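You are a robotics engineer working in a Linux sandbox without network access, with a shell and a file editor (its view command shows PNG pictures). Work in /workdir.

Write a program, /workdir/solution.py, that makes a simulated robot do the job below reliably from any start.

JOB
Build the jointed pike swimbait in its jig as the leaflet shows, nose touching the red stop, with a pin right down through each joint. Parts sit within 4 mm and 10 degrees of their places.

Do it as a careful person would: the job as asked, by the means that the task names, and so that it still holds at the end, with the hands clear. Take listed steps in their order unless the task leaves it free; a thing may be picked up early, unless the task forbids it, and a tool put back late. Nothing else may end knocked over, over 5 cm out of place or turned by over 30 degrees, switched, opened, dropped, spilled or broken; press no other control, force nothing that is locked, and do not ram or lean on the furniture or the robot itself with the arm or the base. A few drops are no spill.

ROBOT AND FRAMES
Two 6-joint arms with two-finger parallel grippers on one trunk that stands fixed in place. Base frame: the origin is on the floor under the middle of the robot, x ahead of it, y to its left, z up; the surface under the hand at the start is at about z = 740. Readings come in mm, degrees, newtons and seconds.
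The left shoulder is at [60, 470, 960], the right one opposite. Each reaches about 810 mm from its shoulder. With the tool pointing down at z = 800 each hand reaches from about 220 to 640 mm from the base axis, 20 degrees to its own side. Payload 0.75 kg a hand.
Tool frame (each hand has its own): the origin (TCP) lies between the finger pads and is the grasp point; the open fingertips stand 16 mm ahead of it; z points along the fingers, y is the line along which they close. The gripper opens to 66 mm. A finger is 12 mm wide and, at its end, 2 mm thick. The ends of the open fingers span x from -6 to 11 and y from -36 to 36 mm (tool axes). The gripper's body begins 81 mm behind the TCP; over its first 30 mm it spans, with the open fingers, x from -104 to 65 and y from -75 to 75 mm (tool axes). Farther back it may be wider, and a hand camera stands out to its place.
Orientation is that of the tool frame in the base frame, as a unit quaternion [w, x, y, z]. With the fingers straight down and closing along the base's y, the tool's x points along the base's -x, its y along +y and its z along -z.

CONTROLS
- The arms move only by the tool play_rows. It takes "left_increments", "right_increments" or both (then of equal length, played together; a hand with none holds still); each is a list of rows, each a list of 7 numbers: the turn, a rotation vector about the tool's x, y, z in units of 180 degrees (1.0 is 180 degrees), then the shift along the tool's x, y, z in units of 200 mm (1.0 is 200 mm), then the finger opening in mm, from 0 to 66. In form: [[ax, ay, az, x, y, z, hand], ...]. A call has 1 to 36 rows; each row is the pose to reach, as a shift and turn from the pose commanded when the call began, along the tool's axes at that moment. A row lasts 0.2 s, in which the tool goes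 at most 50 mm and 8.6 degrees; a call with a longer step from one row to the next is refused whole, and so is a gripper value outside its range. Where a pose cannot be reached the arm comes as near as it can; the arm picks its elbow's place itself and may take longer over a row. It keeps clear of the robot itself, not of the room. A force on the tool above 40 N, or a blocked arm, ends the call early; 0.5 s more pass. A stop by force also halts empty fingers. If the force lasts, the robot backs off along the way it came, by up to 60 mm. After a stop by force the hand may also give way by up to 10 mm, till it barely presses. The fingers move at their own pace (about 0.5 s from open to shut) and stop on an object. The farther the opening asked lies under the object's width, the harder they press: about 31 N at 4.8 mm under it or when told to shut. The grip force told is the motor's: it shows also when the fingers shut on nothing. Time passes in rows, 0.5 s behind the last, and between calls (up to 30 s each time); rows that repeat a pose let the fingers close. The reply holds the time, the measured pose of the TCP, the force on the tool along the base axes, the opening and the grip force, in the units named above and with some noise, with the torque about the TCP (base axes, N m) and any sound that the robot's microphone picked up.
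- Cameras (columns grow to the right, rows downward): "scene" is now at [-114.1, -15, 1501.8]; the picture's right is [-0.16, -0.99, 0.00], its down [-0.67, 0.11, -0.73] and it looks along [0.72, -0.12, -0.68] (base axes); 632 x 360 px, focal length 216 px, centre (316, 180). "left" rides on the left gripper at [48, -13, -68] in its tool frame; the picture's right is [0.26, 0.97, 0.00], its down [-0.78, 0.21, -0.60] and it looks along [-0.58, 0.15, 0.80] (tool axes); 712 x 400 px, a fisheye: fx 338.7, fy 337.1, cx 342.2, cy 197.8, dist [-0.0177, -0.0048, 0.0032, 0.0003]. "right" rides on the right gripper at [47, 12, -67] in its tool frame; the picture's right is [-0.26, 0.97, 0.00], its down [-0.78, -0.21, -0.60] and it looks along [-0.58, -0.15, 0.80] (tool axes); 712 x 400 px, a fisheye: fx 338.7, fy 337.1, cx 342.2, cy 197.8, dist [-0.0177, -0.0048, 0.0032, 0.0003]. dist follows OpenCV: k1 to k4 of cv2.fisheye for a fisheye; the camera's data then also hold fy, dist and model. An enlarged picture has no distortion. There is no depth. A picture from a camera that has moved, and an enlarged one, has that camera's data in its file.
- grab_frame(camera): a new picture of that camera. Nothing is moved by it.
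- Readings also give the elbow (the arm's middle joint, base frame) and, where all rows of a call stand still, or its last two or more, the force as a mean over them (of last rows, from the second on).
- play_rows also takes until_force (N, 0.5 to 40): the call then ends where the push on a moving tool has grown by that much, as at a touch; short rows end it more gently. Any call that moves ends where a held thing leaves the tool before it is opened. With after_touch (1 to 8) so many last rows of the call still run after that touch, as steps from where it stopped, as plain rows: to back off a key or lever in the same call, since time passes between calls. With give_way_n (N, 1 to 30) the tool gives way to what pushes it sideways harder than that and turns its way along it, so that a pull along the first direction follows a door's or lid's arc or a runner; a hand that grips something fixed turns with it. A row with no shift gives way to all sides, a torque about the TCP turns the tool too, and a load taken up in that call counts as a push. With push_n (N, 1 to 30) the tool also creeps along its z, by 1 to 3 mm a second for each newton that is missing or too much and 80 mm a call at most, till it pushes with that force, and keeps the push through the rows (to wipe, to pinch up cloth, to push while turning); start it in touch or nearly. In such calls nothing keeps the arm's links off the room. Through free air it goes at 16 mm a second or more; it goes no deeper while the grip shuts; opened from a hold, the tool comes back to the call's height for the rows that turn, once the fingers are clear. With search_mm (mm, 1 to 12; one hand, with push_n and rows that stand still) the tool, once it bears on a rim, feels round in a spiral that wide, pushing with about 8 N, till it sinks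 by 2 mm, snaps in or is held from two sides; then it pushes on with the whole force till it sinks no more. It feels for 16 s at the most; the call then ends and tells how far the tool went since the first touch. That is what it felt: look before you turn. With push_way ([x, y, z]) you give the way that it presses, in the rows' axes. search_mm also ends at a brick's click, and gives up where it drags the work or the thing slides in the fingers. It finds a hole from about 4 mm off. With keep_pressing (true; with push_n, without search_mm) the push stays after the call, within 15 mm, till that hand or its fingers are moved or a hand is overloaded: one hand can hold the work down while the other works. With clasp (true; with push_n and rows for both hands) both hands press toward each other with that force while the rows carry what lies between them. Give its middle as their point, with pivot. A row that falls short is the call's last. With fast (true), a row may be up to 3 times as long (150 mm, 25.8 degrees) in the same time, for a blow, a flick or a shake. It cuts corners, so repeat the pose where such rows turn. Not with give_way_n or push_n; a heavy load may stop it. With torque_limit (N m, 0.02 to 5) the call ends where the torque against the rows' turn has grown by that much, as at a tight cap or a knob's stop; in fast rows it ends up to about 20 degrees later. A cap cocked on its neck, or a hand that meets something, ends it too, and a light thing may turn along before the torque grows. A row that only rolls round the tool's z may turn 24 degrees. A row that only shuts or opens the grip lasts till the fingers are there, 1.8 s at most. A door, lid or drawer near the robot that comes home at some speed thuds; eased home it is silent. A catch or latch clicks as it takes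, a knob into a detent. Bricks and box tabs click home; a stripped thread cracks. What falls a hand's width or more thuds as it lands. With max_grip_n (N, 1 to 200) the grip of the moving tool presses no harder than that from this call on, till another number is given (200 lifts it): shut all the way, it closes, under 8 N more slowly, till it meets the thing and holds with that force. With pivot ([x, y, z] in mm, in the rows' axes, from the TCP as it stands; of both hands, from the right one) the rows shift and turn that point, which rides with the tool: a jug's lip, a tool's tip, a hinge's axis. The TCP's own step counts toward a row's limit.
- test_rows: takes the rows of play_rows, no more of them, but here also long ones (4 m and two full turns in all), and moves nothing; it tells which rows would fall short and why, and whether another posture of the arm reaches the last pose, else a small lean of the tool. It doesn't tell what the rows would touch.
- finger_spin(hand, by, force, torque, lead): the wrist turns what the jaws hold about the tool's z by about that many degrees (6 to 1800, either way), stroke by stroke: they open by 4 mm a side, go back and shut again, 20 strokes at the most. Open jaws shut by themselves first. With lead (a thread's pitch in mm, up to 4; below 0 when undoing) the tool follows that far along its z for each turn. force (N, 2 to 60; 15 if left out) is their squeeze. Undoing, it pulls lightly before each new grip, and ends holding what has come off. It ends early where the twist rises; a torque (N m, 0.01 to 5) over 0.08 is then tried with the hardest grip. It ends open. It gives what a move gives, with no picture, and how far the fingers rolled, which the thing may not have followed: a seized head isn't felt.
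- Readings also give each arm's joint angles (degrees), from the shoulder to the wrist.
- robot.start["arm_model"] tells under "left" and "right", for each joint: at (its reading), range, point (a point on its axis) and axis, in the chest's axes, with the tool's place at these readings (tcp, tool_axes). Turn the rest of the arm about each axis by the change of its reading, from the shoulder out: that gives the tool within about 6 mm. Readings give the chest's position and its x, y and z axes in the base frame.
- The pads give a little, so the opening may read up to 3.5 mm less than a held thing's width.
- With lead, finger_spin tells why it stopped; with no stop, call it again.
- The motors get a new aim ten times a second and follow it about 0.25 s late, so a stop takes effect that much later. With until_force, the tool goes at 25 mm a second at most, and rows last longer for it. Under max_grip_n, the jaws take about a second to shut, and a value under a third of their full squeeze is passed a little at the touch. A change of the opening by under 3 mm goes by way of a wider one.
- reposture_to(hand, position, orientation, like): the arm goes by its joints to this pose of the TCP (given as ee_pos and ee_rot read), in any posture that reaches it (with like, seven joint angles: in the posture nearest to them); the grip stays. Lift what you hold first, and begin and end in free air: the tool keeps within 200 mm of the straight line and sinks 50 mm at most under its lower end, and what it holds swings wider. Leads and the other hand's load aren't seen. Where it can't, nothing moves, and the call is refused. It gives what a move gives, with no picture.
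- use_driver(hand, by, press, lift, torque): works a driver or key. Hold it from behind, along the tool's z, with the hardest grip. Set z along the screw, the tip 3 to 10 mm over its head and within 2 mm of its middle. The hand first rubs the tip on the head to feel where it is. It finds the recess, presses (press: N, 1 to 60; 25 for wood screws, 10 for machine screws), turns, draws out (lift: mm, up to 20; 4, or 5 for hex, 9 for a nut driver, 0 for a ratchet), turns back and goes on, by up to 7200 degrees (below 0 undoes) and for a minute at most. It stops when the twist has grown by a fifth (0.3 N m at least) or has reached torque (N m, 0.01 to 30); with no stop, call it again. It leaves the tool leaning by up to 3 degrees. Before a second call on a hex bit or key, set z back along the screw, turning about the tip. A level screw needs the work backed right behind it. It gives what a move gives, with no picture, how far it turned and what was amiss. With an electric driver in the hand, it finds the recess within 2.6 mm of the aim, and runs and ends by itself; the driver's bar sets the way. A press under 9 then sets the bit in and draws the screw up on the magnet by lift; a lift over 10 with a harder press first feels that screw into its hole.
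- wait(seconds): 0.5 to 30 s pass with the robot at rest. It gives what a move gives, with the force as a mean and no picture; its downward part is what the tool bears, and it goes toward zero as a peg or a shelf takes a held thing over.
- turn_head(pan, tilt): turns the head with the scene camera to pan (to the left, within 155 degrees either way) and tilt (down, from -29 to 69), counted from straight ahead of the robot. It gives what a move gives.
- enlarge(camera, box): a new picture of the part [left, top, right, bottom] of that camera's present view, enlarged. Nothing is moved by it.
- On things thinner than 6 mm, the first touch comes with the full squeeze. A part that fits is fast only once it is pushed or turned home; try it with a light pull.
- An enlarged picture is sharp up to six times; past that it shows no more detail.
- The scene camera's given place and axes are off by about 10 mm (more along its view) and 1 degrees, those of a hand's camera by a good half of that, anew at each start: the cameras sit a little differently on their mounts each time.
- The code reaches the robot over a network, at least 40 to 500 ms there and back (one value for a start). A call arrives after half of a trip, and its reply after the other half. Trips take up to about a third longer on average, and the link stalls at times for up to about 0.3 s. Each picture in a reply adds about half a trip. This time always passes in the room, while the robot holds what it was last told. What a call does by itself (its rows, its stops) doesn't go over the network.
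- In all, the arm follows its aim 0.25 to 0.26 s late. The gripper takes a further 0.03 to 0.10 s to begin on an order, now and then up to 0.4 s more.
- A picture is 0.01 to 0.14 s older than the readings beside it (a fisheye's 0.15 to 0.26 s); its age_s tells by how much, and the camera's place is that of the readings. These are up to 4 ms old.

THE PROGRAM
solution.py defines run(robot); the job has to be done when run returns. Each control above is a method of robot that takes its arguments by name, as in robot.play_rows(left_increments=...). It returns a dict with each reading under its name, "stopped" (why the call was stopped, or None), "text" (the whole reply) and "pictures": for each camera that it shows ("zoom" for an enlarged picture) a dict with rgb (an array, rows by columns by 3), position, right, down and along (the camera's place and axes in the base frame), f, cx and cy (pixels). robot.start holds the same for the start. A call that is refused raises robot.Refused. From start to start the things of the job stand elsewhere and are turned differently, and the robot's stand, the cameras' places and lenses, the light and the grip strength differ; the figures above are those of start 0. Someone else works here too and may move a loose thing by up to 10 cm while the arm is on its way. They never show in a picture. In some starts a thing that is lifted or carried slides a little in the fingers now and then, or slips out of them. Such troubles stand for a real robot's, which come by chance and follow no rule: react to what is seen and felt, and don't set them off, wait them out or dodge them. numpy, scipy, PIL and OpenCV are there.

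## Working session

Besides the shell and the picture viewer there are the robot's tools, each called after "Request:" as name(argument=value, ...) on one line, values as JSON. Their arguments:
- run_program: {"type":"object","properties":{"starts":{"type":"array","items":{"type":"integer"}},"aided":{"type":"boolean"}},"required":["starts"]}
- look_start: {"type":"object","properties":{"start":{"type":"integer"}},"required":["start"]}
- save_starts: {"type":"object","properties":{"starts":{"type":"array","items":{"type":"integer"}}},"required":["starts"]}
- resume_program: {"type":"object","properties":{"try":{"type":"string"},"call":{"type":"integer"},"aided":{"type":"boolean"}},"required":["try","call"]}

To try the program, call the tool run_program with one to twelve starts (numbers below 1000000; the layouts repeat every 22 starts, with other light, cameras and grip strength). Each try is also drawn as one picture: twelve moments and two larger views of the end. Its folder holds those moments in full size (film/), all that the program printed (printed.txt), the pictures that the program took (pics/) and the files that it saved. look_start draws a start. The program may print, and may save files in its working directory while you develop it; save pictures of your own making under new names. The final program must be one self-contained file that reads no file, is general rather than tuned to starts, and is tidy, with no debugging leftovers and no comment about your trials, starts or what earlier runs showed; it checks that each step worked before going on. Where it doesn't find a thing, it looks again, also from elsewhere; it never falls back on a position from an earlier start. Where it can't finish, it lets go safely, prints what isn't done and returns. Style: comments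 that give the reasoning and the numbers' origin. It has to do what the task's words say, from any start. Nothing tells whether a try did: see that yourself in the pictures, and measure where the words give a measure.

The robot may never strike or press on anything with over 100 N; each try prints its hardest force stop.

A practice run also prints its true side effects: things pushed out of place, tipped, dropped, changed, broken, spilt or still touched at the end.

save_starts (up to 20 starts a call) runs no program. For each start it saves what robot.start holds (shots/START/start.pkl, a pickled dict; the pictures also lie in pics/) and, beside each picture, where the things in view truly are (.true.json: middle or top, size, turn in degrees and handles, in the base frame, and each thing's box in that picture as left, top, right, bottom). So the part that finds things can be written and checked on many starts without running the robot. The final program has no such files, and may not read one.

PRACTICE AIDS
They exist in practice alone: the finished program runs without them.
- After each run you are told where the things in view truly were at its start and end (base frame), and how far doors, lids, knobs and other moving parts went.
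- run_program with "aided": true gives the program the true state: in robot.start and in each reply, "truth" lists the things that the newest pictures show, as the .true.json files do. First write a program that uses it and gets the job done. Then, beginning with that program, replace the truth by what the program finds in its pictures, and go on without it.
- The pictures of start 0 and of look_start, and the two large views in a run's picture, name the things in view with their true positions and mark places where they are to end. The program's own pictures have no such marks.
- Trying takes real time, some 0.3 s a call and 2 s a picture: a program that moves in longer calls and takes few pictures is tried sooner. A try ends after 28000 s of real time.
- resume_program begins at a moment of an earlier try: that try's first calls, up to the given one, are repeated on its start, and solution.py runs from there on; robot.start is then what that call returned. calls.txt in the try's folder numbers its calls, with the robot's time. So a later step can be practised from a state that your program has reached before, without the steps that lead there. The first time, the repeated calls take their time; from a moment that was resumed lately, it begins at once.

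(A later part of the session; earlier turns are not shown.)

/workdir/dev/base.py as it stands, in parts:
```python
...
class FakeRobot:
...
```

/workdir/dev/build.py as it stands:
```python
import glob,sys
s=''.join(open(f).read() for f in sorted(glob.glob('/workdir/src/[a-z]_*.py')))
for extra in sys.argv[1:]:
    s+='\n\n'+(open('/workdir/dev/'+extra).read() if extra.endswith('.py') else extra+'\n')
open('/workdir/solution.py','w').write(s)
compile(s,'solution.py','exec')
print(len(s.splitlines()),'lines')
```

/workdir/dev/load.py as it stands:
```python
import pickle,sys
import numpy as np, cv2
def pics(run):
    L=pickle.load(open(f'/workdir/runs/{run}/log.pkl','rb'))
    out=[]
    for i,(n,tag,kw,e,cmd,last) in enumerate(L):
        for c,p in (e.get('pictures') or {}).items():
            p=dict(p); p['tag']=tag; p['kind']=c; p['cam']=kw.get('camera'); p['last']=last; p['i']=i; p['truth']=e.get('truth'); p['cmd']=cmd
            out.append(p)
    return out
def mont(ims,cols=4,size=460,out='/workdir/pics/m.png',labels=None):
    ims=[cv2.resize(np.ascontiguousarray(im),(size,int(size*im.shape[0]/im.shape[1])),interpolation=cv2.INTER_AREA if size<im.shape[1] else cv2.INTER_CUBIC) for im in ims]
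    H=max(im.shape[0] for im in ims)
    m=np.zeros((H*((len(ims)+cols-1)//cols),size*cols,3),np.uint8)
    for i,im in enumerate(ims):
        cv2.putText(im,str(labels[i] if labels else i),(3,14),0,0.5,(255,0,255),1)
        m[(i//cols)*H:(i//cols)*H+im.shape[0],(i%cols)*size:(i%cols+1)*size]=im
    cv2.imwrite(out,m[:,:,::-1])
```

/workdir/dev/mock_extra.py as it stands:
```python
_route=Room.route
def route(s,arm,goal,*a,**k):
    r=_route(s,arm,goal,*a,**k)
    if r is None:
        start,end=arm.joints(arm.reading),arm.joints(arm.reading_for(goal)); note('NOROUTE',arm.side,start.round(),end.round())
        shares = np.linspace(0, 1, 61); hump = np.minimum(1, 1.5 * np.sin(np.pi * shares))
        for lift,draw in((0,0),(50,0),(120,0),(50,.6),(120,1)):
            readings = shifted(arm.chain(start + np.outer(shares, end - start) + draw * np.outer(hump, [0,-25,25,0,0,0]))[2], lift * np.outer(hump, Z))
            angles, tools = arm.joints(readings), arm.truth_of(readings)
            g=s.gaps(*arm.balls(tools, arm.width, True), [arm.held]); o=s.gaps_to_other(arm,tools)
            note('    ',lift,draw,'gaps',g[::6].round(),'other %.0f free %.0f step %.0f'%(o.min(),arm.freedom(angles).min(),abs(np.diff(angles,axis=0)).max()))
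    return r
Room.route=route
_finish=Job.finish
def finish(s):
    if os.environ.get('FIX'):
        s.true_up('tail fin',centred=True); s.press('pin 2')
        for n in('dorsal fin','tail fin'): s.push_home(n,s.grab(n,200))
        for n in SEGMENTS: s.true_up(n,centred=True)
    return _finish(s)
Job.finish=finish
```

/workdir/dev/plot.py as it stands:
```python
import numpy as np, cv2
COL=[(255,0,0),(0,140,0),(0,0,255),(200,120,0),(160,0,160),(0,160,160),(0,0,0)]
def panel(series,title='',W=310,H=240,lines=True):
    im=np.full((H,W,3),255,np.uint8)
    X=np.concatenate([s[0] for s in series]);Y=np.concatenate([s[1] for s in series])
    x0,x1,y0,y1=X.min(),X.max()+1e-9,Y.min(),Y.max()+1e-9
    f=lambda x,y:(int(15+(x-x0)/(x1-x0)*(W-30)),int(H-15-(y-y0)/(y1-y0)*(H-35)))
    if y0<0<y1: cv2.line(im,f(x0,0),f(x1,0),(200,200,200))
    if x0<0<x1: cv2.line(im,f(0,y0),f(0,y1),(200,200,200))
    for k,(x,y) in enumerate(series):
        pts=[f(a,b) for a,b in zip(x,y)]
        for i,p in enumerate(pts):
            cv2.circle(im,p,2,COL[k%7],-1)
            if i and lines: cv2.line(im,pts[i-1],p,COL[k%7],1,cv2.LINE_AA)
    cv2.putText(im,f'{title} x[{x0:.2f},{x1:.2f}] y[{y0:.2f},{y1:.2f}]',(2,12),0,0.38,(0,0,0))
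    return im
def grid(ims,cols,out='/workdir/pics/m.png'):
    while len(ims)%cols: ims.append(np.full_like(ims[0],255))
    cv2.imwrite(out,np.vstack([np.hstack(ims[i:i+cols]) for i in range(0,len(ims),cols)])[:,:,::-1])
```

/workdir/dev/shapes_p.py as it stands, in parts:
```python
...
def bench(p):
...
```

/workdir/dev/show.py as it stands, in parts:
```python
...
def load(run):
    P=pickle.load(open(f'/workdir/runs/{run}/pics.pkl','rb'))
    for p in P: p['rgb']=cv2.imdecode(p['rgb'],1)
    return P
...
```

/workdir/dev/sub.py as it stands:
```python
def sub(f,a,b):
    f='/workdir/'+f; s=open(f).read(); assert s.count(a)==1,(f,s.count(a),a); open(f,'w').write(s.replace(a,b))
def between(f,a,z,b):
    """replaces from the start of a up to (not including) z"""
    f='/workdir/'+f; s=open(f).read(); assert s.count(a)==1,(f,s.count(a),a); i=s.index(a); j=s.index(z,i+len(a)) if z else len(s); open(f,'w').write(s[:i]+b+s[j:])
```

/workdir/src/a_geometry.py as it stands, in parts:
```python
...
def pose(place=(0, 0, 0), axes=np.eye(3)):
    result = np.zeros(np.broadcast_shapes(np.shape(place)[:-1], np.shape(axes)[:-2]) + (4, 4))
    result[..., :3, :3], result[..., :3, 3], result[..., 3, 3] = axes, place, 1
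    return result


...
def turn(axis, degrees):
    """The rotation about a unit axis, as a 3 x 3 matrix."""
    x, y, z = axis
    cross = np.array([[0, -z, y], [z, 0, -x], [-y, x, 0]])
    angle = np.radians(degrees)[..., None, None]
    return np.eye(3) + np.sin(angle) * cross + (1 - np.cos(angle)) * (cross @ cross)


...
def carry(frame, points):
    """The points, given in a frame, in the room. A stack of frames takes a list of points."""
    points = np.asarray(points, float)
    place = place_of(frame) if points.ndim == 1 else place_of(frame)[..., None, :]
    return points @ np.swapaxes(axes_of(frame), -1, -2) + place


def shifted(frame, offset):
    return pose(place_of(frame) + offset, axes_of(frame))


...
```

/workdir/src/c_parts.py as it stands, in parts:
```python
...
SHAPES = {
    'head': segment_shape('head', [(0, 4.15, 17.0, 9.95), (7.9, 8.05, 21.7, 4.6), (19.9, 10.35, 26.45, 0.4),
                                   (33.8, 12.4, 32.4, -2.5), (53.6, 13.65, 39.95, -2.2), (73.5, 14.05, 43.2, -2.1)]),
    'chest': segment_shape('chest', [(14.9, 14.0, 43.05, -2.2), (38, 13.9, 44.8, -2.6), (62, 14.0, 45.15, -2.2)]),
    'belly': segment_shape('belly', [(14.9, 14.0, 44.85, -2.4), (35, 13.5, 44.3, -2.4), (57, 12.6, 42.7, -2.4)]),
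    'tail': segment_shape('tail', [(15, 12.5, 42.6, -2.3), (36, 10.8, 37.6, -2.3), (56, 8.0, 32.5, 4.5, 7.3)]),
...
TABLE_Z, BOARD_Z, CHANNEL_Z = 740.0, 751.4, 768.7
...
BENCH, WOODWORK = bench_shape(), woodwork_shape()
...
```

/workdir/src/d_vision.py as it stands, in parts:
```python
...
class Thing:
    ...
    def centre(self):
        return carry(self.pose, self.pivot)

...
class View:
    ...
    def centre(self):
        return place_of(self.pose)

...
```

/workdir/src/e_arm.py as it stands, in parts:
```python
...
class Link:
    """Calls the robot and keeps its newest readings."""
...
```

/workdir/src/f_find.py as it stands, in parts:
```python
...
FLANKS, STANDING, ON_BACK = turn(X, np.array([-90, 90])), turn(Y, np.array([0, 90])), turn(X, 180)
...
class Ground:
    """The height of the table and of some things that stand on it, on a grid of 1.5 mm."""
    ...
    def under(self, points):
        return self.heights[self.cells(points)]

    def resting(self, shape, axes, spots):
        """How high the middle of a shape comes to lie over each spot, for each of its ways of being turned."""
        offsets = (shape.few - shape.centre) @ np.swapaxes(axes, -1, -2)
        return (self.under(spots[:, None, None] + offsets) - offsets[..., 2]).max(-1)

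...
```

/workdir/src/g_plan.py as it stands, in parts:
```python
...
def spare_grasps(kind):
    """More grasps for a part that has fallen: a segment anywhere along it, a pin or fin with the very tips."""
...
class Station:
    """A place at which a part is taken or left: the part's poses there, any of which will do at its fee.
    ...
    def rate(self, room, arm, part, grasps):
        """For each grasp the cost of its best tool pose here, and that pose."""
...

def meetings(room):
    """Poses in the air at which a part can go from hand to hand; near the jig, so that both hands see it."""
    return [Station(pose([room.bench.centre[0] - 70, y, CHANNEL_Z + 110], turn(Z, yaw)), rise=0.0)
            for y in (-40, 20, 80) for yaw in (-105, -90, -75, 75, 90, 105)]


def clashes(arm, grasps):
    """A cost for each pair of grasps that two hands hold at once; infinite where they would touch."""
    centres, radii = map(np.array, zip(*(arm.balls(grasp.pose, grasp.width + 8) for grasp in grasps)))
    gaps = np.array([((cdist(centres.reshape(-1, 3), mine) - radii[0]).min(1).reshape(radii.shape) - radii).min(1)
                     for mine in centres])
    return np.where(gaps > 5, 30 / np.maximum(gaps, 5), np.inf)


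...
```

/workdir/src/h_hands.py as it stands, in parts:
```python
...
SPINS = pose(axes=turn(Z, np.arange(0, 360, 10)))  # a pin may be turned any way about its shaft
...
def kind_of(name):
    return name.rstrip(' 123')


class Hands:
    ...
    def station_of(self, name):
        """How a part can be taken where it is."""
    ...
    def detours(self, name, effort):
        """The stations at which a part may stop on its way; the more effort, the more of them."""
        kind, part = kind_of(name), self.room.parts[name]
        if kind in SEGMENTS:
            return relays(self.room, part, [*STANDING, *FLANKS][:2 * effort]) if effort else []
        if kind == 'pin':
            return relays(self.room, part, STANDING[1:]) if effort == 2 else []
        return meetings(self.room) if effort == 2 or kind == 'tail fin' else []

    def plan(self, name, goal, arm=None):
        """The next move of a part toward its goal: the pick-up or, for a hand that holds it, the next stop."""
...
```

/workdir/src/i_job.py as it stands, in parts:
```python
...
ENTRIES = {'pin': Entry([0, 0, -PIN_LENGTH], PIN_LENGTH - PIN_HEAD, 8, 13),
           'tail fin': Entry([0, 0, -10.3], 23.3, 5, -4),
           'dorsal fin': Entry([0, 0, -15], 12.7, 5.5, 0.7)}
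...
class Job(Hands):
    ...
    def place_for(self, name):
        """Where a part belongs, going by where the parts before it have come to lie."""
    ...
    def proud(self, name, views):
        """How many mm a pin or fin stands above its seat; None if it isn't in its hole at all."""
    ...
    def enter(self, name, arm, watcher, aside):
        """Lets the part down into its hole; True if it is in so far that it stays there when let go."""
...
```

```bash
cd /workdir && cat > dev/t15.py <<'E'
"""planner on fins lying flat at random places"""
exec(open('/workdir/dev/base.py').read())
def job_of(path):
    link=Link(FakeRobot())
    class U(pickle.Unpickler):
        def persistent_load(self,k): return link if k=='link' else BENCH if k=='bench' else SHAPES[k[6:]] if k.startswith('shape') else globals()[k[6:]]
        def find_class(self,m,n): return globals()[n] if n in('Grasp','Entry') else super().find_class(m,n)
    return U(open(path,'rb')).load()
def goal_of(J,name):
    kind=kind_of(name); tip=ENTRIES[kind][0]; place=shifted(J.place_for(name),(6 if kind=='pin' else 2)*Z)
    return Station(place@SPINS if kind=='pin' else place,sights=tip-np.outer([1,6,12],Z),lever=15)
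if __name__=='__main__':
    name=sys.argv[1]; rng=np.random.default_rng(int(sys.argv[2]))
    J=job_of('/workdir/runs/036_start142/state_%d.pkl'%(477 if name=='dorsal fin' else 361)); room=J.room; shape=SHAPES[name]
    G=Ground([t for k,t in room.parts.items() if k!=name]+[room.bench]); n=0
    while n<int(sys.argv[3]):
        b=np.array([rng.uniform(120,330),rng.uniform(-110,110),0]); spot=carry(room.bench.pose,b)*[1,1,0]; yaw=rng.uniform(0,360); ax=turn(Z,yaw)@FLANKS[rng.integers(2)]
        h=G.resting(shape,ax[None],spot[None])[0,0]; P=pose(spot+h*Z-ax@shape.centre,ax)
        if np.ptp(G.under(carry(P,shape.few)))>1: continue
        n+=1; room.parts[name]=part=Thing(shape,P); start=J.station_of(name); sp=spare_grasps(name)
        c=[start.rate(room,a,part,sp)[0].min() for a in J.arms]; t0=time.time()
        try: arm,g,tool=J.plan(name,goal_of(J,name)); r='OK '+arm.side
        except Trouble as e: r='--'
        print(b[:2].round(),'z %.0f yaw %.0f'%(h,yaw),'pick',np.round(c,1),r,'%.0fs'%(time.time()-t0),flush=True)
E
nproc; for s in 1 2 3; do python3 dev/t15.py "dorsal fin" $s 7 > /tmp/d$s.txt 2>&1 & python3 dev/t15.py "tail fin" $s 4 > /tmp/t$s.txt 2>&1 & done; wait; cat /tmp/d?.txt; echo; cat /tmp/t?.txt
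```

```text
2
[227.  99.] z 753 yaw 52 pick [ inf 35.6] -- 2s
[154. 103.] z 753 yaw 186 pick [20. inf] -- 2s
[251.  61.] z 753 yaw 221 pick [ inf 32.2] -- 2s
[ 313. -101.] z 742 yaw 190 pick [11.3  6.9] -- 3s
[227.  56.] z 753 yaw 53 pick [inf inf] -- 2s
[292.  40.] z 753 yaw 283 pick [ inf 15.3] -- 2s
[ 178. -108.] z 742 yaw 232 pick [6.8 8.3] OK right 3s
[246.  50.] z 753 yaw 68 pick [ inf 19.9] OK right 2s
[132. -50.] z 753 yaw 237 pick [ 7.  32.9] OK left 3s
[227.  86.] z 753 yaw 279 pick [inf 8.7] -- 2s
[314.  -6.] z 753 yaw 250 pick [inf 6.8] OK right 3s
[263.  77.] z 753 yaw 232 pick [ inf 18.3] -- 2s
[212.  86.] z 753 yaw 221 pick [inf inf] -- 2s
[294.  -0.] z 753 yaw 249 pick [ inf 13.5] -- 2s
[138. -58.] z 753 yaw 288 pick [7.6 7.9] -- 3s
[154.  52.] z 753 yaw 41 pick [inf inf] -- 2s
[275. 100.] z 753 yaw 102 pick [inf 7.9] OK right 2s
[324. -44.] z 753 yaw 113 pick [inf 6.8] OK right 3s
[259.  95.] z 753 yaw 75 pick [ inf 10.3] -- 2s
[166.  73.] z 753 yaw 237 pick [20.6  inf] -- 2s
[263.  70.] z 753 yaw 154 pick [inf 7.9] -- 2s

[154. 103.] z 755 yaw 186 pick [inf inf] -- 27s
[ 178. -108.] z 743 yaw 232 pick [7.1 6.3] OK left 17s
[254.  67.] z 755 yaw 347 pick [ inf 12.1] -- 15s
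[ 244. -105.] z 743 yaw 242 pick [22.3  6. ] OK right 16s
[227.  86.] z 755 yaw 279 pick [ inf 18.6] OK right 27s
[314.  -6.] z 755 yaw 250 pick [inf 5.9] OK right 17s
[263.  77.] z 755 yaw 232 pick [inf 6.9] OK right 15s
[295. -25.] z 755 yaw 351 pick [inf 9.9] -- 15s
[275. 100.] z 755 yaw 102 pick [inf 27.] -- 27s
[324. -44.] z 755 yaw 113 pick [inf 5.8] OK right 17s
[259.  95.] z 755 yaw 75 pick [inf 7.3] OK right 16s
[166.  73.] z 755 yaw 237 pick [ inf 17.4] -- 15s
```

```bash
cd /workdir && grep -l "DROP.*fin" runs/*/log.txt; cat > /tmp/e7.py <<'E'
exec(open('/workdir/dev/sub.py').read())
def S(f,a,b): sub('src/'+f+'.py',a,b)
between('src/g_plan.py', "def meetings(room):", "def clashes(", '''def meetings(room, aslant):
    """Poses in the air at which a fin can go from hand to hand; near the jig, so that both hands see it.
    One that was picked up lying flat is held aslant, with a hand to either side of it."""
    ways = [(y, turn(Z, yaw)) for y in (-40, 20, 80) for yaw in (-105, -90, -75, 75, 90, 105)]
    if aslant:
        ways += [(20, turn(Z, yaw) @ turn(X, roll)) for yaw in range(0, 360, 30) for roll in (-60, -35, 35, 60)]
    return [Station(pose([room.bench.centre[0] - 70, y, CHANNEL_Z + 110], axes), rise=0.0) for y, axes in ways]


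''')
S('h_hands', "return meetings(self.room) if effort == 2 or kind == 'tail fin' else []", "return meetings(self.room, effort == 2) if effort == 2 or kind == 'tail fin' else []")
E
python3 /tmp/e7.py; for s in 1 2 3; do python3 dev/t15.py "dorsal fin" $s 7 > /tmp/d$s.txt 2>&1 & done; wait; cat /tmp/d?.txt | awk '{printf "%s; ", $0} END{print ""}' | sed 's/  */ /g'; for s in 1 2; do python3 dev/t15.py "tail fin" $s 4 > /tmp/t$s.txt 2>&1 & done; wait; cat /tmp/t[12].txt
```

```text
[227. 99.] z 753 yaw 52 pick [ inf 35.6] OK right 3s; [154. 103.] z 753 yaw 186 pick [20. inf] OK left 2s; [251. 61.] z 753 yaw 221 pick [ inf 32.2] -- 2s; [ 313. -101.] z 742 yaw 190 pick [11.3 6.9] OK right 3s; [227. 56.] z 753 yaw 53 pick [inf inf] -- 2s; [292. 40.] z 753 yaw 283 pick [ inf 15.3] OK right 2s; [ 178. -108.] z 742 yaw 232 pick [6.8 8.3] OK left 2s; [246. 50.] z 753 yaw 68 pick [ inf 19.9] OK right 2s; [132. -50.] z 753 yaw 237 pick [ 7. 32.9] OK left 3s; [227. 86.] z 753 yaw 279 pick [inf 8.7] -- 2s; [314. -6.] z 753 yaw 250 pick [inf 6.8] OK right 2s; [263. 77.] z 753 yaw 232 pick [ inf 18.3] OK right 2s; [212. 86.] z 753 yaw 221 pick [inf inf] -- 2s; [294. -0.] z 753 yaw 249 pick [ inf 13.5] OK right 2s; [138. -58.] z 753 yaw 288 pick [7.6 7.9] OK left 3s; [154. 52.] z 753 yaw 41 pick [inf inf] -- 2s; [275. 100.] z 753 yaw 102 pick [inf 7.9] OK right 2s; [324. -44.] z 753 yaw 113 pick [inf 6.8] OK right 2s; [259. 95.] z 753 yaw 75 pick [ inf 10.3] -- 2s; [166. 73.] z 753 yaw 237 pick [20.6 inf] -- 2s; [263. 70.] z 753 yaw 154 pick [inf 7.9] OK right 2s; 
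[154. 103.] z 755 yaw 186 pick [inf inf] -- 13s
[ 178. -108.] z 743 yaw 232 pick [7.1 6.3] OK left 14s
[254.  67.] z 755 yaw 347 pick [ inf 12.1] OK right 14s
[ 244. -105.] z 743 yaw 242 pick [22.3  6. ] OK right 14s
[227.  86.] z 755 yaw 279 pick [ inf 18.6] OK right 14s
[314.  -6.] z 755 yaw 250 pick [inf 5.9] OK right 14s
[263.  77.] z 755 yaw 232 pick [inf 6.9] OK right 15s
[295. -25.] z 755 yaw 351 pick [inf 9.9] OK right 15s
```

```bash
cd /workdir && awk 'length>120 {print FILENAME":"FNR": "$0}' src/*.py; python3 dev/unused.py; python3 dev/build.py dbg.py && (for s in 0 4; do python3 dev/mock.py $s > /tmp/mock_$s.txt 2>&1 & done; wait; tail -n 3 /tmp/mock_{0,4}.txt) && cp -r src dev/src_ctx11a && python3 dev/build.py dbg.py "DBG.drop=('tail fin','dorsal fin')"
```

```text
2623 lines
==> /tmp/mock_0.txt <==
The swimbait is built.
start 0 built 9 calls 336 sim 474 cpu 16

==> /tmp/mock_4.txt <==
The swimbait is built.
start 4 built 9 calls 328 sim 448 cpu 17
2626 lines
```

Request:
run_program(starts=[144,145,146,147,148,149,150,151], aided=true)

```text
start 144: the program ran to its end; ended at 1540 s after 711 calls; force stops 0; side effects: pk tail is still touched; picture: runs/037_start144/film.png
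truly, at the start (base frame, mm): pike head middle [374.0, 257.0, 762.0], turned 27.0 degrees; pike chest segment middle [387.0, 66.0, 762.0], turned -85.0 degrees; pike belly segment middle [458.0, -197.0, 773.0], turned 14.0 degrees; pike tail segment middle [619.0, 376.0, 772.0], turned -97.0 degrees; hinge pin middle [559.0, -139.0, 772.0], turned -90.0 degrees; hinge pin middle [559.0, -174.0, 772.0], turned -90.0 degrees; hinge pin middle [559.0, -209.0, 772.0], turned -90.0 degrees; tail fin middle [600.0, 73.0, 774.0], turned -90.0 degrees; swimbait jig middle [485.0, 48.0, 771.0], turned -90.0 degrees; swimbait board middle [530.0, 50.0, 756.0], turned -90.0 degrees; black lead middle [521.0, -415.0, 742.0]; yellow lead middle [521.0, -500.0, 742.0]; black plug middle [646.0, -395.0, 747.0], turned -90.0 degrees
truly, at the end (base frame, mm): pike head middle [492.0, 139.0, 787.0], turned -91.0 degrees; pike chest segment middle [491.0, 83.0, 788.0], turned -90.0 degrees; pike belly segment middle [492.0, 36.0, 788.0], turned -87.0 degrees; pike tail segment middle [492.0, -10.0, 786.0], turned -88.0 degrees; hinge pin middle [495.0, 109.0, 790.0], turned -24.0 degrees; hinge pin middle [496.0, 13.0, 789.0], turned -92.0 degrees; tail fin middle [276.0, -540.0, 965.0], turned -148.0 degrees; dorsal fin middle [468.0, -2.0, 782.0], turned -14.0 degrees; swimbait jig middle [485.0, 48.0, 771.0], turned -90.0 degrees; swimbait board middle [530.0, 50.0, 756.0], turned -90.0 degrees; yellow lead middle [521.0, -500.0, 742.0]; black lead middle [521.0, -415.0, 742.0]; swimbait leaflet middle [797.0, 91.0, 873.0], turned -95.0 degrees; yellow plug middle [648.0, -520.0, 747.0], turned -90.0 degrees; yellow plug middle [648.0, -480.0, 747.0], turned -90.0 degrees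; black plug middle [646.0, -435.0, 747.0], turned -90.0 degrees
tail fin: the tail fin has slipped out of the right hand
dorsal fin: the dorsal fin has slipped out of the right hand
dorsal fin: no hand can bring the dorsal fin to its place
dorsal fin: the fingers shut to 0.0 mm instead of on the dorsal fin
dorsal fin: the fingers shut to 0.0 mm instead of on the dorsal fin
dorsal fin: no hand can bring the dorsal fin to its place
dorsal fin: no hand can bring the dorsal fin to its place
dorsal fin: the dorsal fin and its hole can't be made out
dorsal fin: no hand can bring the dorsal fin to its place
dorsal fin: no hand can bring the dorsal fin to its place
dorsal fin: no hand can bring the dorsal fin to its place
dorsal fin: no hand can bring the dorsal fin to its place
dorsal fin: no hand can bring the dorsal fin to its place
Not done: the dorsal fin is not in.

start 145: the program ran to its end; ended at 4648 s after 2181 calls; force stops 0; side effects: none; picture: runs/037_start145/film.png
truly, at the start (base frame, mm): pike head middle [388.0, 190.0, 761.0], turned -95.0 degrees; pike chest segment middle [593.0, 187.0, 773.0], turned -168.0 degrees; pike belly segment middle [377.0, -9.0, 762.0], turned 105.0 degrees; pike tail segment middle [526.0, 362.0, 772.0], turned 47.0 degrees; hinge pin middle [559.0, -139.0, 772.0], turned -90.0 degrees; hinge pin middle [559.0, -174.0, 772.0], turned -90.0 degrees; hinge pin middle [559.0, -209.0, 772.0], turned -90.0 degrees; tail fin middle [600.0, 72.0, 774.0], turned -90.0 degrees; swimbait jig middle [485.0, 47.0, 771.0], turned -90.0 degrees; swimbait board middle [530.0, 50.0, 756.0], turned -90.0 degrees; black lead middle [521.0, -415.0, 742.0]; black plug middle [646.0, -395.0, 747.0], turned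 -90.0 degrees; yellow lead middle [520.0, -500.0, 742.0]; black plug middle [646.0, -435.0, 747.0], turned -90.0 degrees; yellow lead middle [520.0, 515.0, 742.0]
truly, at the end (base frame, mm): pike head middle [483.0, 140.0, 790.0], turned -89.0 degrees; pike chest segment middle [483.0, 85.0, 791.0], turned -90.0 degrees; pike belly segment middle [484.0, 37.0, 791.0], turned -89.0 degrees; pike tail segment middle [489.0, -7.0, 790.0], turned -83.0 degrees; hinge pin middle [484.0, 61.0, 794.0], turned -9.0 degrees; hinge pin middle [485.0, 15.0, 794.0], turned -93.0 degrees; tail fin middle [329.0, 61.0, 753.0], turned 180.0 degrees; dorsal fin middle [508.0, -32.0, 796.0], turned -93.0 degrees; yellow lead middle [520.0, 515.0, 742.0]; black lead middle [521.0, 600.0, 742.0]; yellow lead middle [520.0, -500.0, 742.0]; black lead middle [521.0, -415.0, 742.0]; yellow plug middle [648.0, 535.0, 747.0], turned -90.0 degrees; black plug middle [646.0, 580.0, 747.0], turned -90.0 degrees; black plug middle [646.0, 620.0, 747.0], turned -90.0 degrees; yellow plug middle [648.0, -520.0, 747.0], turned -90.0 degrees
tail fin: the tail fin has slipped out of the right hand
dorsal fin: the dorsal fin has slipped out of the right hand
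dorsal fin: no hand can bring the dorsal fin to its place
dorsal fin: the left arm does not reach
dorsal fin: no hand can bring the dorsal fin to its place
dorsal fin: no hand can bring the dorsal fin to its place
dorsal fin: no hand can bring the dorsal fin to its place
dorsal fin: no hand can bring the dorsal fin to its place
dorsal fin: no hand can bring the dorsal fin to its place
dorsal fin: no hand can bring the dorsal fin to its place
dorsal fin: no hand can bring the dorsal fin to its place
Not done: the dorsal fin is not in.

start 146: the program ran to its end; ended at 2127 s after 1145 calls; force stops 0; side effects: none; picture: runs/037_start146/film.png
truly, at the start (base frame, mm): pike head middle [563.0, 397.0, 772.0], turned 90.0 degrees; pike chest segment middle [609.0, 249.0, 773.0], turned 28.0 degrees; pike belly segment middle [462.0, -167.0, 773.0], turned -158.0 degrees; pike tail segment middle [382.0, 182.0, 761.0], turned 31.0 degrees; hinge pin middle [559.0, -89.0, 772.0], turned -90.0 degrees; hinge pin middle [559.0, -124.0, 772.0], turned -90.0 degrees; hinge pin middle [559.0, -159.0, 772.0], turned -90.0 degrees; tail fin middle [600.0, 122.0, 774.0], turned -90.0 degrees; dorsal fin middle [600.0, 28.0, 779.0], turned -90.0 degrees; black lead middle [521.0, -365.0, 742.0]; swimbait jig middle [485.0, 97.0, 771.0], turned -90.0 degrees; swimbait board middle [530.0, 100.0, 756.0], turned -90.0 degrees; yellow lead middle [520.0, -450.0, 742.0]; black plug middle [646.0, -345.0, 747.0], turned -90.0 degrees; black plug middle [646.0, -385.0, 747.0], turned -90.0 degrees; yellow plug middle [648.0, -430.0, 747.0], turned -90.0 degrees
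truly, at the end (base frame, mm): pike head middle [484.0, 192.0, 790.0], turned -90.0 degrees; pike chest segment middle [483.0, 136.0, 791.0], turned -89.0 degrees; pike belly segment middle [484.0, 89.0, 791.0], turned -89.0 degrees; pike tail segment middle [483.0, 44.0, 790.0], turned -92.0 degrees; hinge pin middle [483.0, 162.0, 794.0], turned -125.0 degrees; hinge pin middle [483.0, 112.0, 794.0], turned -10.0 degrees; hinge pin middle [484.0, 67.0, 794.0], turned -100.0 degrees; tail fin middle [483.0, -3.0, 793.0], turned -88.0 degrees; dorsal fin middle [483.0, 42.0, 815.0], turned -92.0 degrees; yellow lead middle [520.0, 565.0, 742.0]; yellow lead middle [520.0, -450.0, 742.0]; black lead middle [521.0, 650.0, 742.0]; black lead middle [521.0, -365.0, 742.0]; yellow plug middle [648.0, 545.0, 747.0], turned -90.0 degrees; yellow plug middle [648.0, 585.0, 747.0], turned -90.0 degrees; black plug middle [646.0, 630.0, 747.0], turned -90.0 degrees
tail fin: the tail fin has slipped out of the right hand
dorsal fin: the dorsal fin has slipped out of the left hand
finish: the tail fin is not in its hole
tail fin: the fingers shut to 0.1 mm instead of on the tail fin
tail fin: the fingers shut to 0.1 mm instead of on the tail fin
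tail fin: the fingers shut to 0.2 mm instead of on the tail fin
tail fin: no hand can bring the tail fin to its place
tail fin: the fingers shut to 0.1 mm instead of on the tail fin
tail fin: the tail fin doesn't find its hole
finish: the dorsal fin is not in its hole
finish: the dorsal fin is not in its hole
finish: the dorsal fin is not in its hole
The swimbait is built.

start 147: the program ran to its end; ended at 3789 s after 1782 calls; force stops 0; side effects: none; picture: runs/037_start147/film.png
truly, at the start (base frame, mm): pike head middle [642.0, 346.0, 772.0], turned 132.0 degrees; pike chest segment middle [522.0, 270.0, 773.0], turned 71.0 degrees; pike belly segment middle [385.0, 31.0, 762.0], turned -169.0 degrees; pike tail segment middle [372.0, 176.0, 761.0], turned -134.0 degrees; hinge pin middle [559.0, -139.0, 772.0], turned -90.0 degrees; hinge pin middle [559.0, -174.0, 772.0], turned -90.0 degrees; hinge pin middle [559.0, -209.0, 772.0], turned -90.0 degrees; tail fin middle [600.0, 72.0, 774.0], turned -90.0 degrees; dorsal fin middle [600.0, -22.0, 779.0], turned -90.0 degrees; swimbait jig middle [485.0, 47.0, 771.0], turned -90.0 degrees; swimbait board middle [530.0, 50.0, 756.0], turned -90.0 degrees; black lead middle [521.0, -415.0, 742.0]; black plug middle [646.0, -395.0, 747.0], turned -90.0 degrees; yellow lead middle [520.0, 515.0, 742.0]; yellow lead middle [520.0, -500.0, 742.0]
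truly, at the end (base frame, mm): pike head middle [483.0, 139.0, 790.0], turned -90.0 degrees; pike chest segment middle [483.0, 84.0, 791.0], turned -90.0 degrees; pike belly segment middle [484.0, 36.0, 791.0], turned -90.0 degrees; pike tail segment middle [483.0, -8.0, 790.0], turned -90.0 degrees; tail fin middle [455.0, -154.0, 764.0], turned 72.0 degrees; yellow lead middle [520.0, -500.0, 742.0]; yellow lead middle [520.0, 515.0, 742.0]; black lead middle [521.0, 600.0, 742.0]; black lead middle [521.0, -415.0, 742.0]; yellow plug middle [648.0, -520.0, 747.0], turned -90.0 degrees; yellow plug middle [648.0, -480.0, 747.0], turned -90.0 degrees; black plug middle [646.0, -435.0, 747.0], turned -90.0 degrees; black plug middle [646.0, -395.0, 747.0], turned -90.0 degrees
chest: the chest has slipped out of the left hand
tail fin: the tail fin has slipped out of the right hand
tail fin: the tail fin is nowhere to be seen
tail fin: the tail fin is nowhere to be seen
tail fin: the tail fin is nowhere to be seen
tail fin: the tail fin is nowhere to be seen
tail fin: the tail fin is nowhere to be seen
tail fin: the tail fin is nowhere to be seen
tail fin: the tail fin is nowhere to be seen
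tail fin: the tail fin is nowhere to be seen
tail fin: the tail fin is nowhere to be seen
tail fin: the tail fin is nowhere to be seen
tail fin: the tail fin is nowhere to be seen
Not done: the tail fin is not in; the dorsal fin is not in.

start 148: the program ran to its end; ended at 4881 s after 1876 calls; force stops 0; side effects: none; picture: runs/037_start148/film.png
truly, at the start (base frame, mm): pike head middle [407.0, 291.0, 772.0], turned 54.0 degrees; pike chest segment middle [572.0, 289.0, 773.0], turned -9.0 degrees; pike belly segment middle [372.0, 95.0, 762.0], turned -109.0 degrees; pike tail segment middle [607.0, 371.0, 772.0], turned -136.0 degrees; hinge pin middle [559.0, -139.0, 772.0], turned -90.0 degrees; tail fin middle [600.0, 72.0, 774.0], turned -90.0 degrees; dorsal fin middle [600.0, -22.0, 779.0], turned -90.0 degrees; swimbait jig middle [485.0, 47.0, 771.0], turned -90.0 degrees; swimbait board middle [530.0, 50.0, 756.0], turned -90.0 degrees; black lead middle [521.0, -415.0, 742.0]
truly, at the end (base frame, mm): pike head middle [482.0, 139.0, 790.0], turned -88.0 degrees; pike chest segment middle [483.0, 83.0, 791.0], turned -88.0 degrees; pike belly segment middle [485.0, 35.0, 791.0], turned -90.0 degrees; pike tail segment middle [483.0, -10.0, 790.0], turned -90.0 degrees; tail fin middle [504.0, -25.0, 797.0], turned -92.0 degrees; yellow lead middle [520.0, -500.0, 742.0]; yellow lead middle [520.0, 515.0, 742.0]; black lead middle [521.0, 600.0, 742.0]; black lead middle [521.0, -415.0, 742.0]; yellow plug middle [648.0, -520.0, 747.0], turned -90.0 degrees; yellow plug middle [648.0, -480.0, 747.0], turned -90.0 degrees; yellow plug middle [648.0, 495.0, 747.0], turned -90.0 degrees; black plug middle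 [646.0, -435.0, 747.0], turned -90.0 degrees; black plug middle [646.0, -395.0, 747.0], turned -90.0 degrees
tail fin: the tail fin has slipped out of the right hand
tail fin: the tail fin is nowhere to be seen
tail fin: the tail fin is nowhere to be seen
tail fin: the tail fin is nowhere to be seen
tail fin: the tail fin is nowhere to be seen
tail fin: the tail fin is nowhere to be seen
tail fin: the tail fin is nowhere to be seen
tail fin: the tail fin is nowhere to be seen
tail fin: the tail fin is nowhere to be seen
tail fin: the tail fin is nowhere to be seen
tail fin: the tail fin is nowhere to be seen
tail fin: the tail fin is nowhere to be seen
Not done: the tail fin is not in; the dorsal fin is not in.

start 149: the program ran to its end; ended at 2390 s after 1337 calls; force stops 0; side effects: none; picture: runs/037_start149/film.png
truly, at the start (base frame, mm): pike head middle [615.0, 177.0, 772.0], turned 123.0 degrees; pike chest segment middle [633.0, 348.0, 773.0], turned -179.0 degrees; pike belly segment middle [368.0, -11.0, 762.0], turned 29.0 degrees; pike tail segment middle [461.0, 240.0, 772.0], turned -57.0 degrees; tail fin middle [600.0, 72.0, 774.0], turned -90.0 degrees; dorsal fin middle [600.0, -22.0, 779.0], turned -90.0 degrees; swimbait jig middle [485.0, 47.0, 771.0], turned -90.0 degrees; swimbait board middle [530.0, 50.0, 756.0], turned -90.0 degrees; black lead middle [521.0, -415.0, 742.0]
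truly, at the end (base frame, mm): pike head middle [481.0, 139.0, 790.0], turned -90.0 degrees; pike chest segment middle [482.0, 83.0, 791.0], turned -90.0 degrees; pike belly segment middle [482.0, 36.0, 791.0], turned -90.0 degrees; pike tail segment middle [482.0, -9.0, 790.0], turned -92.0 degrees; hinge pin middle [481.0, 108.0, 794.0], turned -11.0 degrees; tail fin middle [481.0, -56.0, 789.0], turned -91.0 degrees; dorsal fin middle [481.0, -183.0, 758.0], turned -18.0 degrees; yellow lead middle [520.0, -500.0, 742.0]; yellow lead middle [520.0, 515.0, 742.0]; black lead middle [521.0, 600.0, 742.0]; black lead middle [521.0, -415.0, 742.0]; yellow plug middle [648.0, -520.0, 747.0], turned -90.0 degrees; yellow plug middle [648.0, -480.0, 747.0], turned -90.0 degrees; black plug middle [646.0, -435.0, 747.0], turned -90.0 degrees; black plug middle [646.0, -395.0, 747.0], turned -90.0 degrees
tail fin: the tail fin has slipped out of the right hand
dorsal fin: the dorsal fin has slipped out of the right hand
dorsal fin: the right hand doesn't get at the dorsal fin
dorsal fin: the fingers shut to 0.2 mm instead of on the dorsal fin
dorsal fin: the fingers shut to 2.9 mm instead of on the dorsal fin
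dorsal fin: no hand can bring the dorsal fin to its place
dorsal fin: no hand can bring the dorsal fin to its place
dorsal fin: no hand can bring the dorsal fin to its place
dorsal fin: the dorsal fin is nowhere to be seen
dorsal fin: no hand can bring the dorsal fin to its place
dorsal fin: no hand can bring the dorsal fin to its place
dorsal fin: no hand can bring the dorsal fin to its place
dorsal fin: the fingers shut to 3.1 mm instead of on the dorsal fin
Not done: the dorsal fin is not in.

start 150: the program ran to its end; ended at 2846 s after 1350 calls; force stops 0; side effects: none; picture: runs/037_start150/film.png
truly, at the start (base frame, mm): pike head middle [370.0, 156.0, 752.0], turned -80.0 degrees; pike chest segment middle [538.0, 409.0, 762.0], turned 165.0 degrees; pike belly segment middle [364.0, 84.0, 753.0], turned -108.0 degrees; pike tail segment middle [417.0, 341.0, 772.0], turned -68.0 degrees; tail fin middle [600.0, 72.0, 774.0], turned -90.0 degrees; dorsal fin middle [600.0, -22.0, 779.0], turned -90.0 degrees; swimbait jig middle [485.0, 47.0, 771.0], turned -90.0 degrees; swimbait board middle [530.0, 50.0, 756.0], turned -90.0 degrees
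truly, at the end (base frame, mm): pike head middle [483.0, 139.0, 790.0], turned -89.0 degrees; pike chest segment middle [483.0, 83.0, 791.0], turned -89.0 degrees; pike belly segment middle [484.0, 35.0, 791.0], turned -90.0 degrees; pike tail segment middle [485.0, -9.0, 790.0], turned -89.0 degrees; hinge pin middle [484.0, 58.0, 794.0], turned -11.0 degrees; tail fin middle [324.0, 65.0, 759.0], turned -2.0 degrees; dorsal fin middle [465.0, -34.0, 796.0], turned -89.0 degrees; yellow lead middle [520.0, 515.0, 742.0]; yellow lead middle [520.0, -500.0, 742.0]; black lead middle [521.0, 600.0, 742.0]; black lead middle [521.0, -415.0, 742.0]; yellow plug middle [648.0, 535.0, 747.0], turned -90.0 degrees; black plug middle [646.0, 580.0, 747.0], turned -90.0 degrees; yellow plug middle [648.0, -520.0, 747.0], turned -90.0 degrees; yellow plug middle [648.0, 495.0, 747.0], turned -90.0 degrees; yellow plug middle [648.0, -480.0, 747.0], turned -90.0 degrees
tail fin: the tail fin has slipped out of the right hand
dorsal fin: the dorsal fin has slipped out of the right hand
dorsal fin: the dorsal fin is nowhere to be seen
dorsal fin: the dorsal fin is nowhere to be seen
dorsal fin: no hand can bring the dorsal fin to its place
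dorsal fin: the dorsal fin is nowhere to be seen
dorsal fin: no hand can bring the dorsal fin to its place
dorsal fin: no hand can bring the dorsal fin to its place
dorsal fin: no hand can bring the dorsal fin to its place
dorsal fin: no hand can bring the dorsal fin to its place
dorsal fin: the dorsal fin keeps getting away
dorsal fin: the dorsal fin keeps getting away
Not done: the dorsal fin is not in.

start 151: the program ran to its end; ended at 2895 s after 1449 calls; force stops 0; side effects: none; picture: runs/037_start151/film.png
truly, at the start (base frame, mm): pike head middle [587.0, 369.0, 772.0], turned 106.0 degrees; pike chest segment middle [471.0, 361.0, 773.0], turned -125.0 degrees; pike belly segment middle [380.0, -3.0, 762.0], turned -105.0 degrees; pike tail segment middle [389.0, 97.0, 761.0], turned 151.0 degrees; tail fin middle [600.0, 72.0, 774.0], turned -90.0 degrees; dorsal fin middle [600.0, -22.0, 779.0], turned -90.0 degrees; swimbait jig middle [485.0, 47.0, 771.0], turned -90.0 degrees; swimbait board middle [530.0, 50.0, 756.0], turned -90.0 degrees; black lead middle [521.0, -415.0, 742.0]
truly, at the end (base frame, mm): pike head middle [483.0, 139.0, 790.0], turned -90.0 degrees; pike chest segment middle [484.0, 83.0, 791.0], turned -90.0 degrees; pike belly segment middle [484.0, 36.0, 791.0], turned -90.0 degrees; pike tail segment middle [486.0, -9.0, 790.0], turned -90.0 degrees; tail fin middle [486.0, -56.0, 793.0], turned -92.0 degrees; dorsal fin middle [475.0, -27.0, 781.0], turned -82.0 degrees; yellow lead middle [520.0, 515.0, 742.0]; black lead middle [521.0, 600.0, 742.0]; yellow lead middle [520.0, -500.0, 742.0]; black lead middle [521.0, -415.0, 742.0]; yellow plug middle [648.0, 535.0, 747.0],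 turned -90.0 degrees; yellow plug middle [648.0, 495.0, 747.0], turned -90.0 degrees; yellow plug middle [648.0, -520.0, 747.0], turned -90.0 degrees; yellow plug middle [648.0, -480.0, 747.0], turned -90.0 degrees; black plug middle [646.0, -435.0, 747.0], turned -90.0 degrees; black plug middle [646.0, -395.0, 747.0], turned -90.0 degrees
tail: the left hand stays 9 mm off its goal
tail fin: the tail fin has slipped out of the right hand
dorsal fin: the dorsal fin has slipped out of the right hand
dorsal fin: the dorsal fin is nowhere to be seen
dorsal fin: the dorsal fin is nowhere to be seen
dorsal fin: the dorsal fin is nowhere to be seen
dorsal fin: the dorsal fin is nowhere to be seen
dorsal fin: the dorsal fin is nowhere to be seen
dorsal fin: the dorsal fin is nowhere to be seen
dorsal fin: the dorsal fin is nowhere to be seen
dorsal fin: the dorsal fin is nowhere to be seen
dorsal fin: the dorsal fin is nowhere to be seen
dorsal fin: the dorsal fin is nowhere to be seen
dorsal fin: the dorsal fin is nowhere to be seen
Not done: the dorsal fin is not in.
```

```bash
cd /workdir && for s in 144 145 146 147 148 149 150 151; do echo "== $s"; grep "DROP\|TRUE [a-z]* fi\|FOUND.*fin\|take .* fin\|PROUD.*fin [0-9-]" runs/037_start$s/log.txt | awk '/DROP/{d=1} d' | sed 's/  */ /g; s/\[ /[/g; s/ camera.*//; s/ r\[.*//' | awk '{$2=""; print}' | awk '{k=$0; sub(/^[0-9]+/,"",k); if(k!=p) print; p=k}' | head -16 | cut -c1-75 | tr '\n' '|'; echo; done
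```

```text
== 144
338  DROP tail fin [226.9 -9.9 70.4]|351  PROUD tail fin 1.9 [72] 0.47 [204.8 -0.4 25. ]|351  take dorsal fin right at [4. 0. 10.] tilt 47|369  DROP dorsal fin [184.1 -16.8 106. ]|387  TRUE dorsal fi [198. -13. 25.] y-6 t48;|396  FOUND dorsal fin [244.4 -11.4 24.9]|396  TRUE dorsal fi [198. -13. 25.] y-6 t48;|462  FOUND dorsal fin [196.5 -12. 23.2]|462  TRUE dorsal fi [198. -13. 25.] y-6 t48;|462  take dorsal fin right at [0. 0. -9.] tilt 47|489  take dorsal fin right at [0. 0. -9.] tilt 46|533  TRUE dorsal fi [179. -12. 12.] y29 t83;|550  FOUND dorsal fin [246.6 -6.9 38.5]|550  TRUE dorsal fi [179. -12. 12.] y29 t83;|550  take dorsal fin right at [0. 0. -9.] tilt 29|555  TRUE dorsal fi [179. -12. 12.] y29 t83;|
== 145
349  DROP tail fin [218.8 13.2 70.2]|363  PROUD tail fin 5.4 [76] 0.54 [204.1 -2.8 28.3]|363  take tail fin right at [24. 0. 2.] tilt 19|374  take dorsal fin right at [4. 0. 10.] tilt 47|391  DROP dorsal fin [210.2 21.8 119.4]|408  TRUE dorsal fi [210. 22. 27.] y-2 t0;|417  FOUND dorsal fin [216.3 11.5 9.7]|417  TRUE dorsal fi [210. 22. 27.] y-2 t0;|442  FOUND dorsal fin [256.6 12.8 12.9]|442  TRUE dorsal fi [210. 22. 27.] y-2 t0;|442  take dorsal fin right at [0. 0. -9.] tilt 14|457  take dorsal fin left at [4. 0. 10.] tilt 51|463  take dorsal fin left at [4. 0. 10.] tilt 69|585  TRUE dorsal fi [210. 22. 27.] y-3 t0;|648  FOUND dorsal fin [117.9 -162.4 -22.9]|648  TRUE dorsal fi [210. 22. 27.] y-3 t0;|
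== 146
336  DROP tail fin [211.9 2. 98.3]|346  PROUD tail fin 21.5 [72] 0.57 [206.4 1.7 44.3]|346  take tail fin left at [-0.5 0. 7. ] tilt 24|358  take dorsal fin left at [4. 0. 10.] tilt 47|380  DROP dorsal fin [207.3 1.5 101.1]|389  PROUD dorsal fin -0.4 [79] 0.73 [185.1 1.2 42. ]|397  PROUD tail fin 20.8 [81, 82, 84, 85] 0.60 [206.7 1.4 43.4]|397  PROUD dorsal fin -2.5 [81, 82, 84, 85] 0.50 [187.7 0.4 39.9]|398  PROUD tail fin 13.7 [86] 0.47 [206.1 1.5 36.3]|399  take tail fin right at [16. 0. 2.] tilt 42|417  PROUD tail fin 5.3 [90] 0.50 [205.8 0.5 28. ]|417  take tail fin right at [24. 0. 2.] tilt 29|444  TRUE tail fin [233. -14. 20.] y-7 t89;|453  FOUND tail fin [234. -10.1 20.3]|453  TRUE tail fin [233. -14. 20.] y-7 t89;|453  take tail fin left at [24. 0. 2.] tilt 54|
== 147
399  DROP tail fin [206. -6.5 104.7]|416  TRUE tail fin [331. -30. -5.] y162 t163;|
== 148
314  DROP tail fin [196.4 19. 89.6]|331  TRUE tail fin [202. 19. 28.] y-2 t7;|
== 149
356  DROP tail fin [211. 21.6 101.2]|373  TRUE tail fin [241. 53. -9.] y-15 t121;|382  FOUND tail fin [240.4 50.8 -7.3]|382  TRUE tail fin [241. 53. -9.] y-15 t121;|382  take tail fin right at [14. 0. 0.] tilt 33|410  take tail fin left at [-0.5 0. 7. ] tilt 40|424  take tail fin right at [24. 0. 2.] tilt 30|480  PROUD tail fin 1.0 [104] 0.69 [205.1 -3. 24. ]|480  take dorsal fin right at [4. 0. 10.] tilt 46|500  DROP dorsal fin [184.3 -21.8 87.3]|517  TRUE dorsal fi [323. -31. -6.] y-4 t64;|605  FOUND dorsal fin [322.6 -25.6 -19.2]|605  TRUE dorsal fi [323. -31. -6.] y-4 t64;|605  take dorsal fin right at [0. 0. -9.] tilt 3|637  TRUE dorsal fi [361. -18. -16.] y39 t90;|646  FOUND dorsal fin [362.9 -18.6 -15.5]|
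== 150
363  DROP tail fin [217.6 4.5 68.9]|377  PROUD tail fin 0.0 [78] 0.48 [204.5 -0. 23.1]|377  take dorsal fin right at [4. 0. 10.] tilt 47|393  DROP dorsal fin [210.5 -20.5 124.7]|410  TRUE dorsal fi [211. -20. 27.] y1 t0;|693  FOUND dorsal fin [262.4 10.9 -9.6]|693  TRUE dorsal fi [211. -20. 27.] y1 t0;|904  FOUND dorsal fin [272.4 3.9 19.3]|904  TRUE dorsal fi [211. -20. 27.] y1 t0;|905  take dorsal fin left at [4. 0. 10.] tilt 37|983  TRUE dorsal fi [211. -20. 27.] y1 t0;|992  FOUND dorsal fin [116.3 -159. -14.1]|992  TRUE dorsal fi [211. -20. 27.] y1 t0;|992  take dorsal fin left at [0. 0. -9.] tilt 18|998  TRUE dorsal fi [211. -20. 27.] y1 t0;|1007  FOUND dorsal fin [115.2 -158.9 -13.2]|
== 151
374  DROP tail fin [183.4 7.4 87.9]|390  TRUE tail fin [289. 1. -4.] y178 t89;|399  FOUND tail fin [290.3 4.7 -3.2]|399  TRUE tail fin [289. 1. -4.] y178 t89;|399  take tail fin right at [14. 0. 0.] tilt 6|415  take tail fin left at [-0.5 0. 7. ] tilt 35|433  take tail fin right at [24. 0. 2.] tilt 35|474  PROUD tail fin -0.1 [104] 0.76 [205.5 -0.1 22.7]|474  take dorsal fin right at [4. 0. 10.] tilt 46|497  DROP dorsal fin [166.1 -16.2 90. ]|514  TRUE dorsal fi [204. -10. 12.] y8 t68;|
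```

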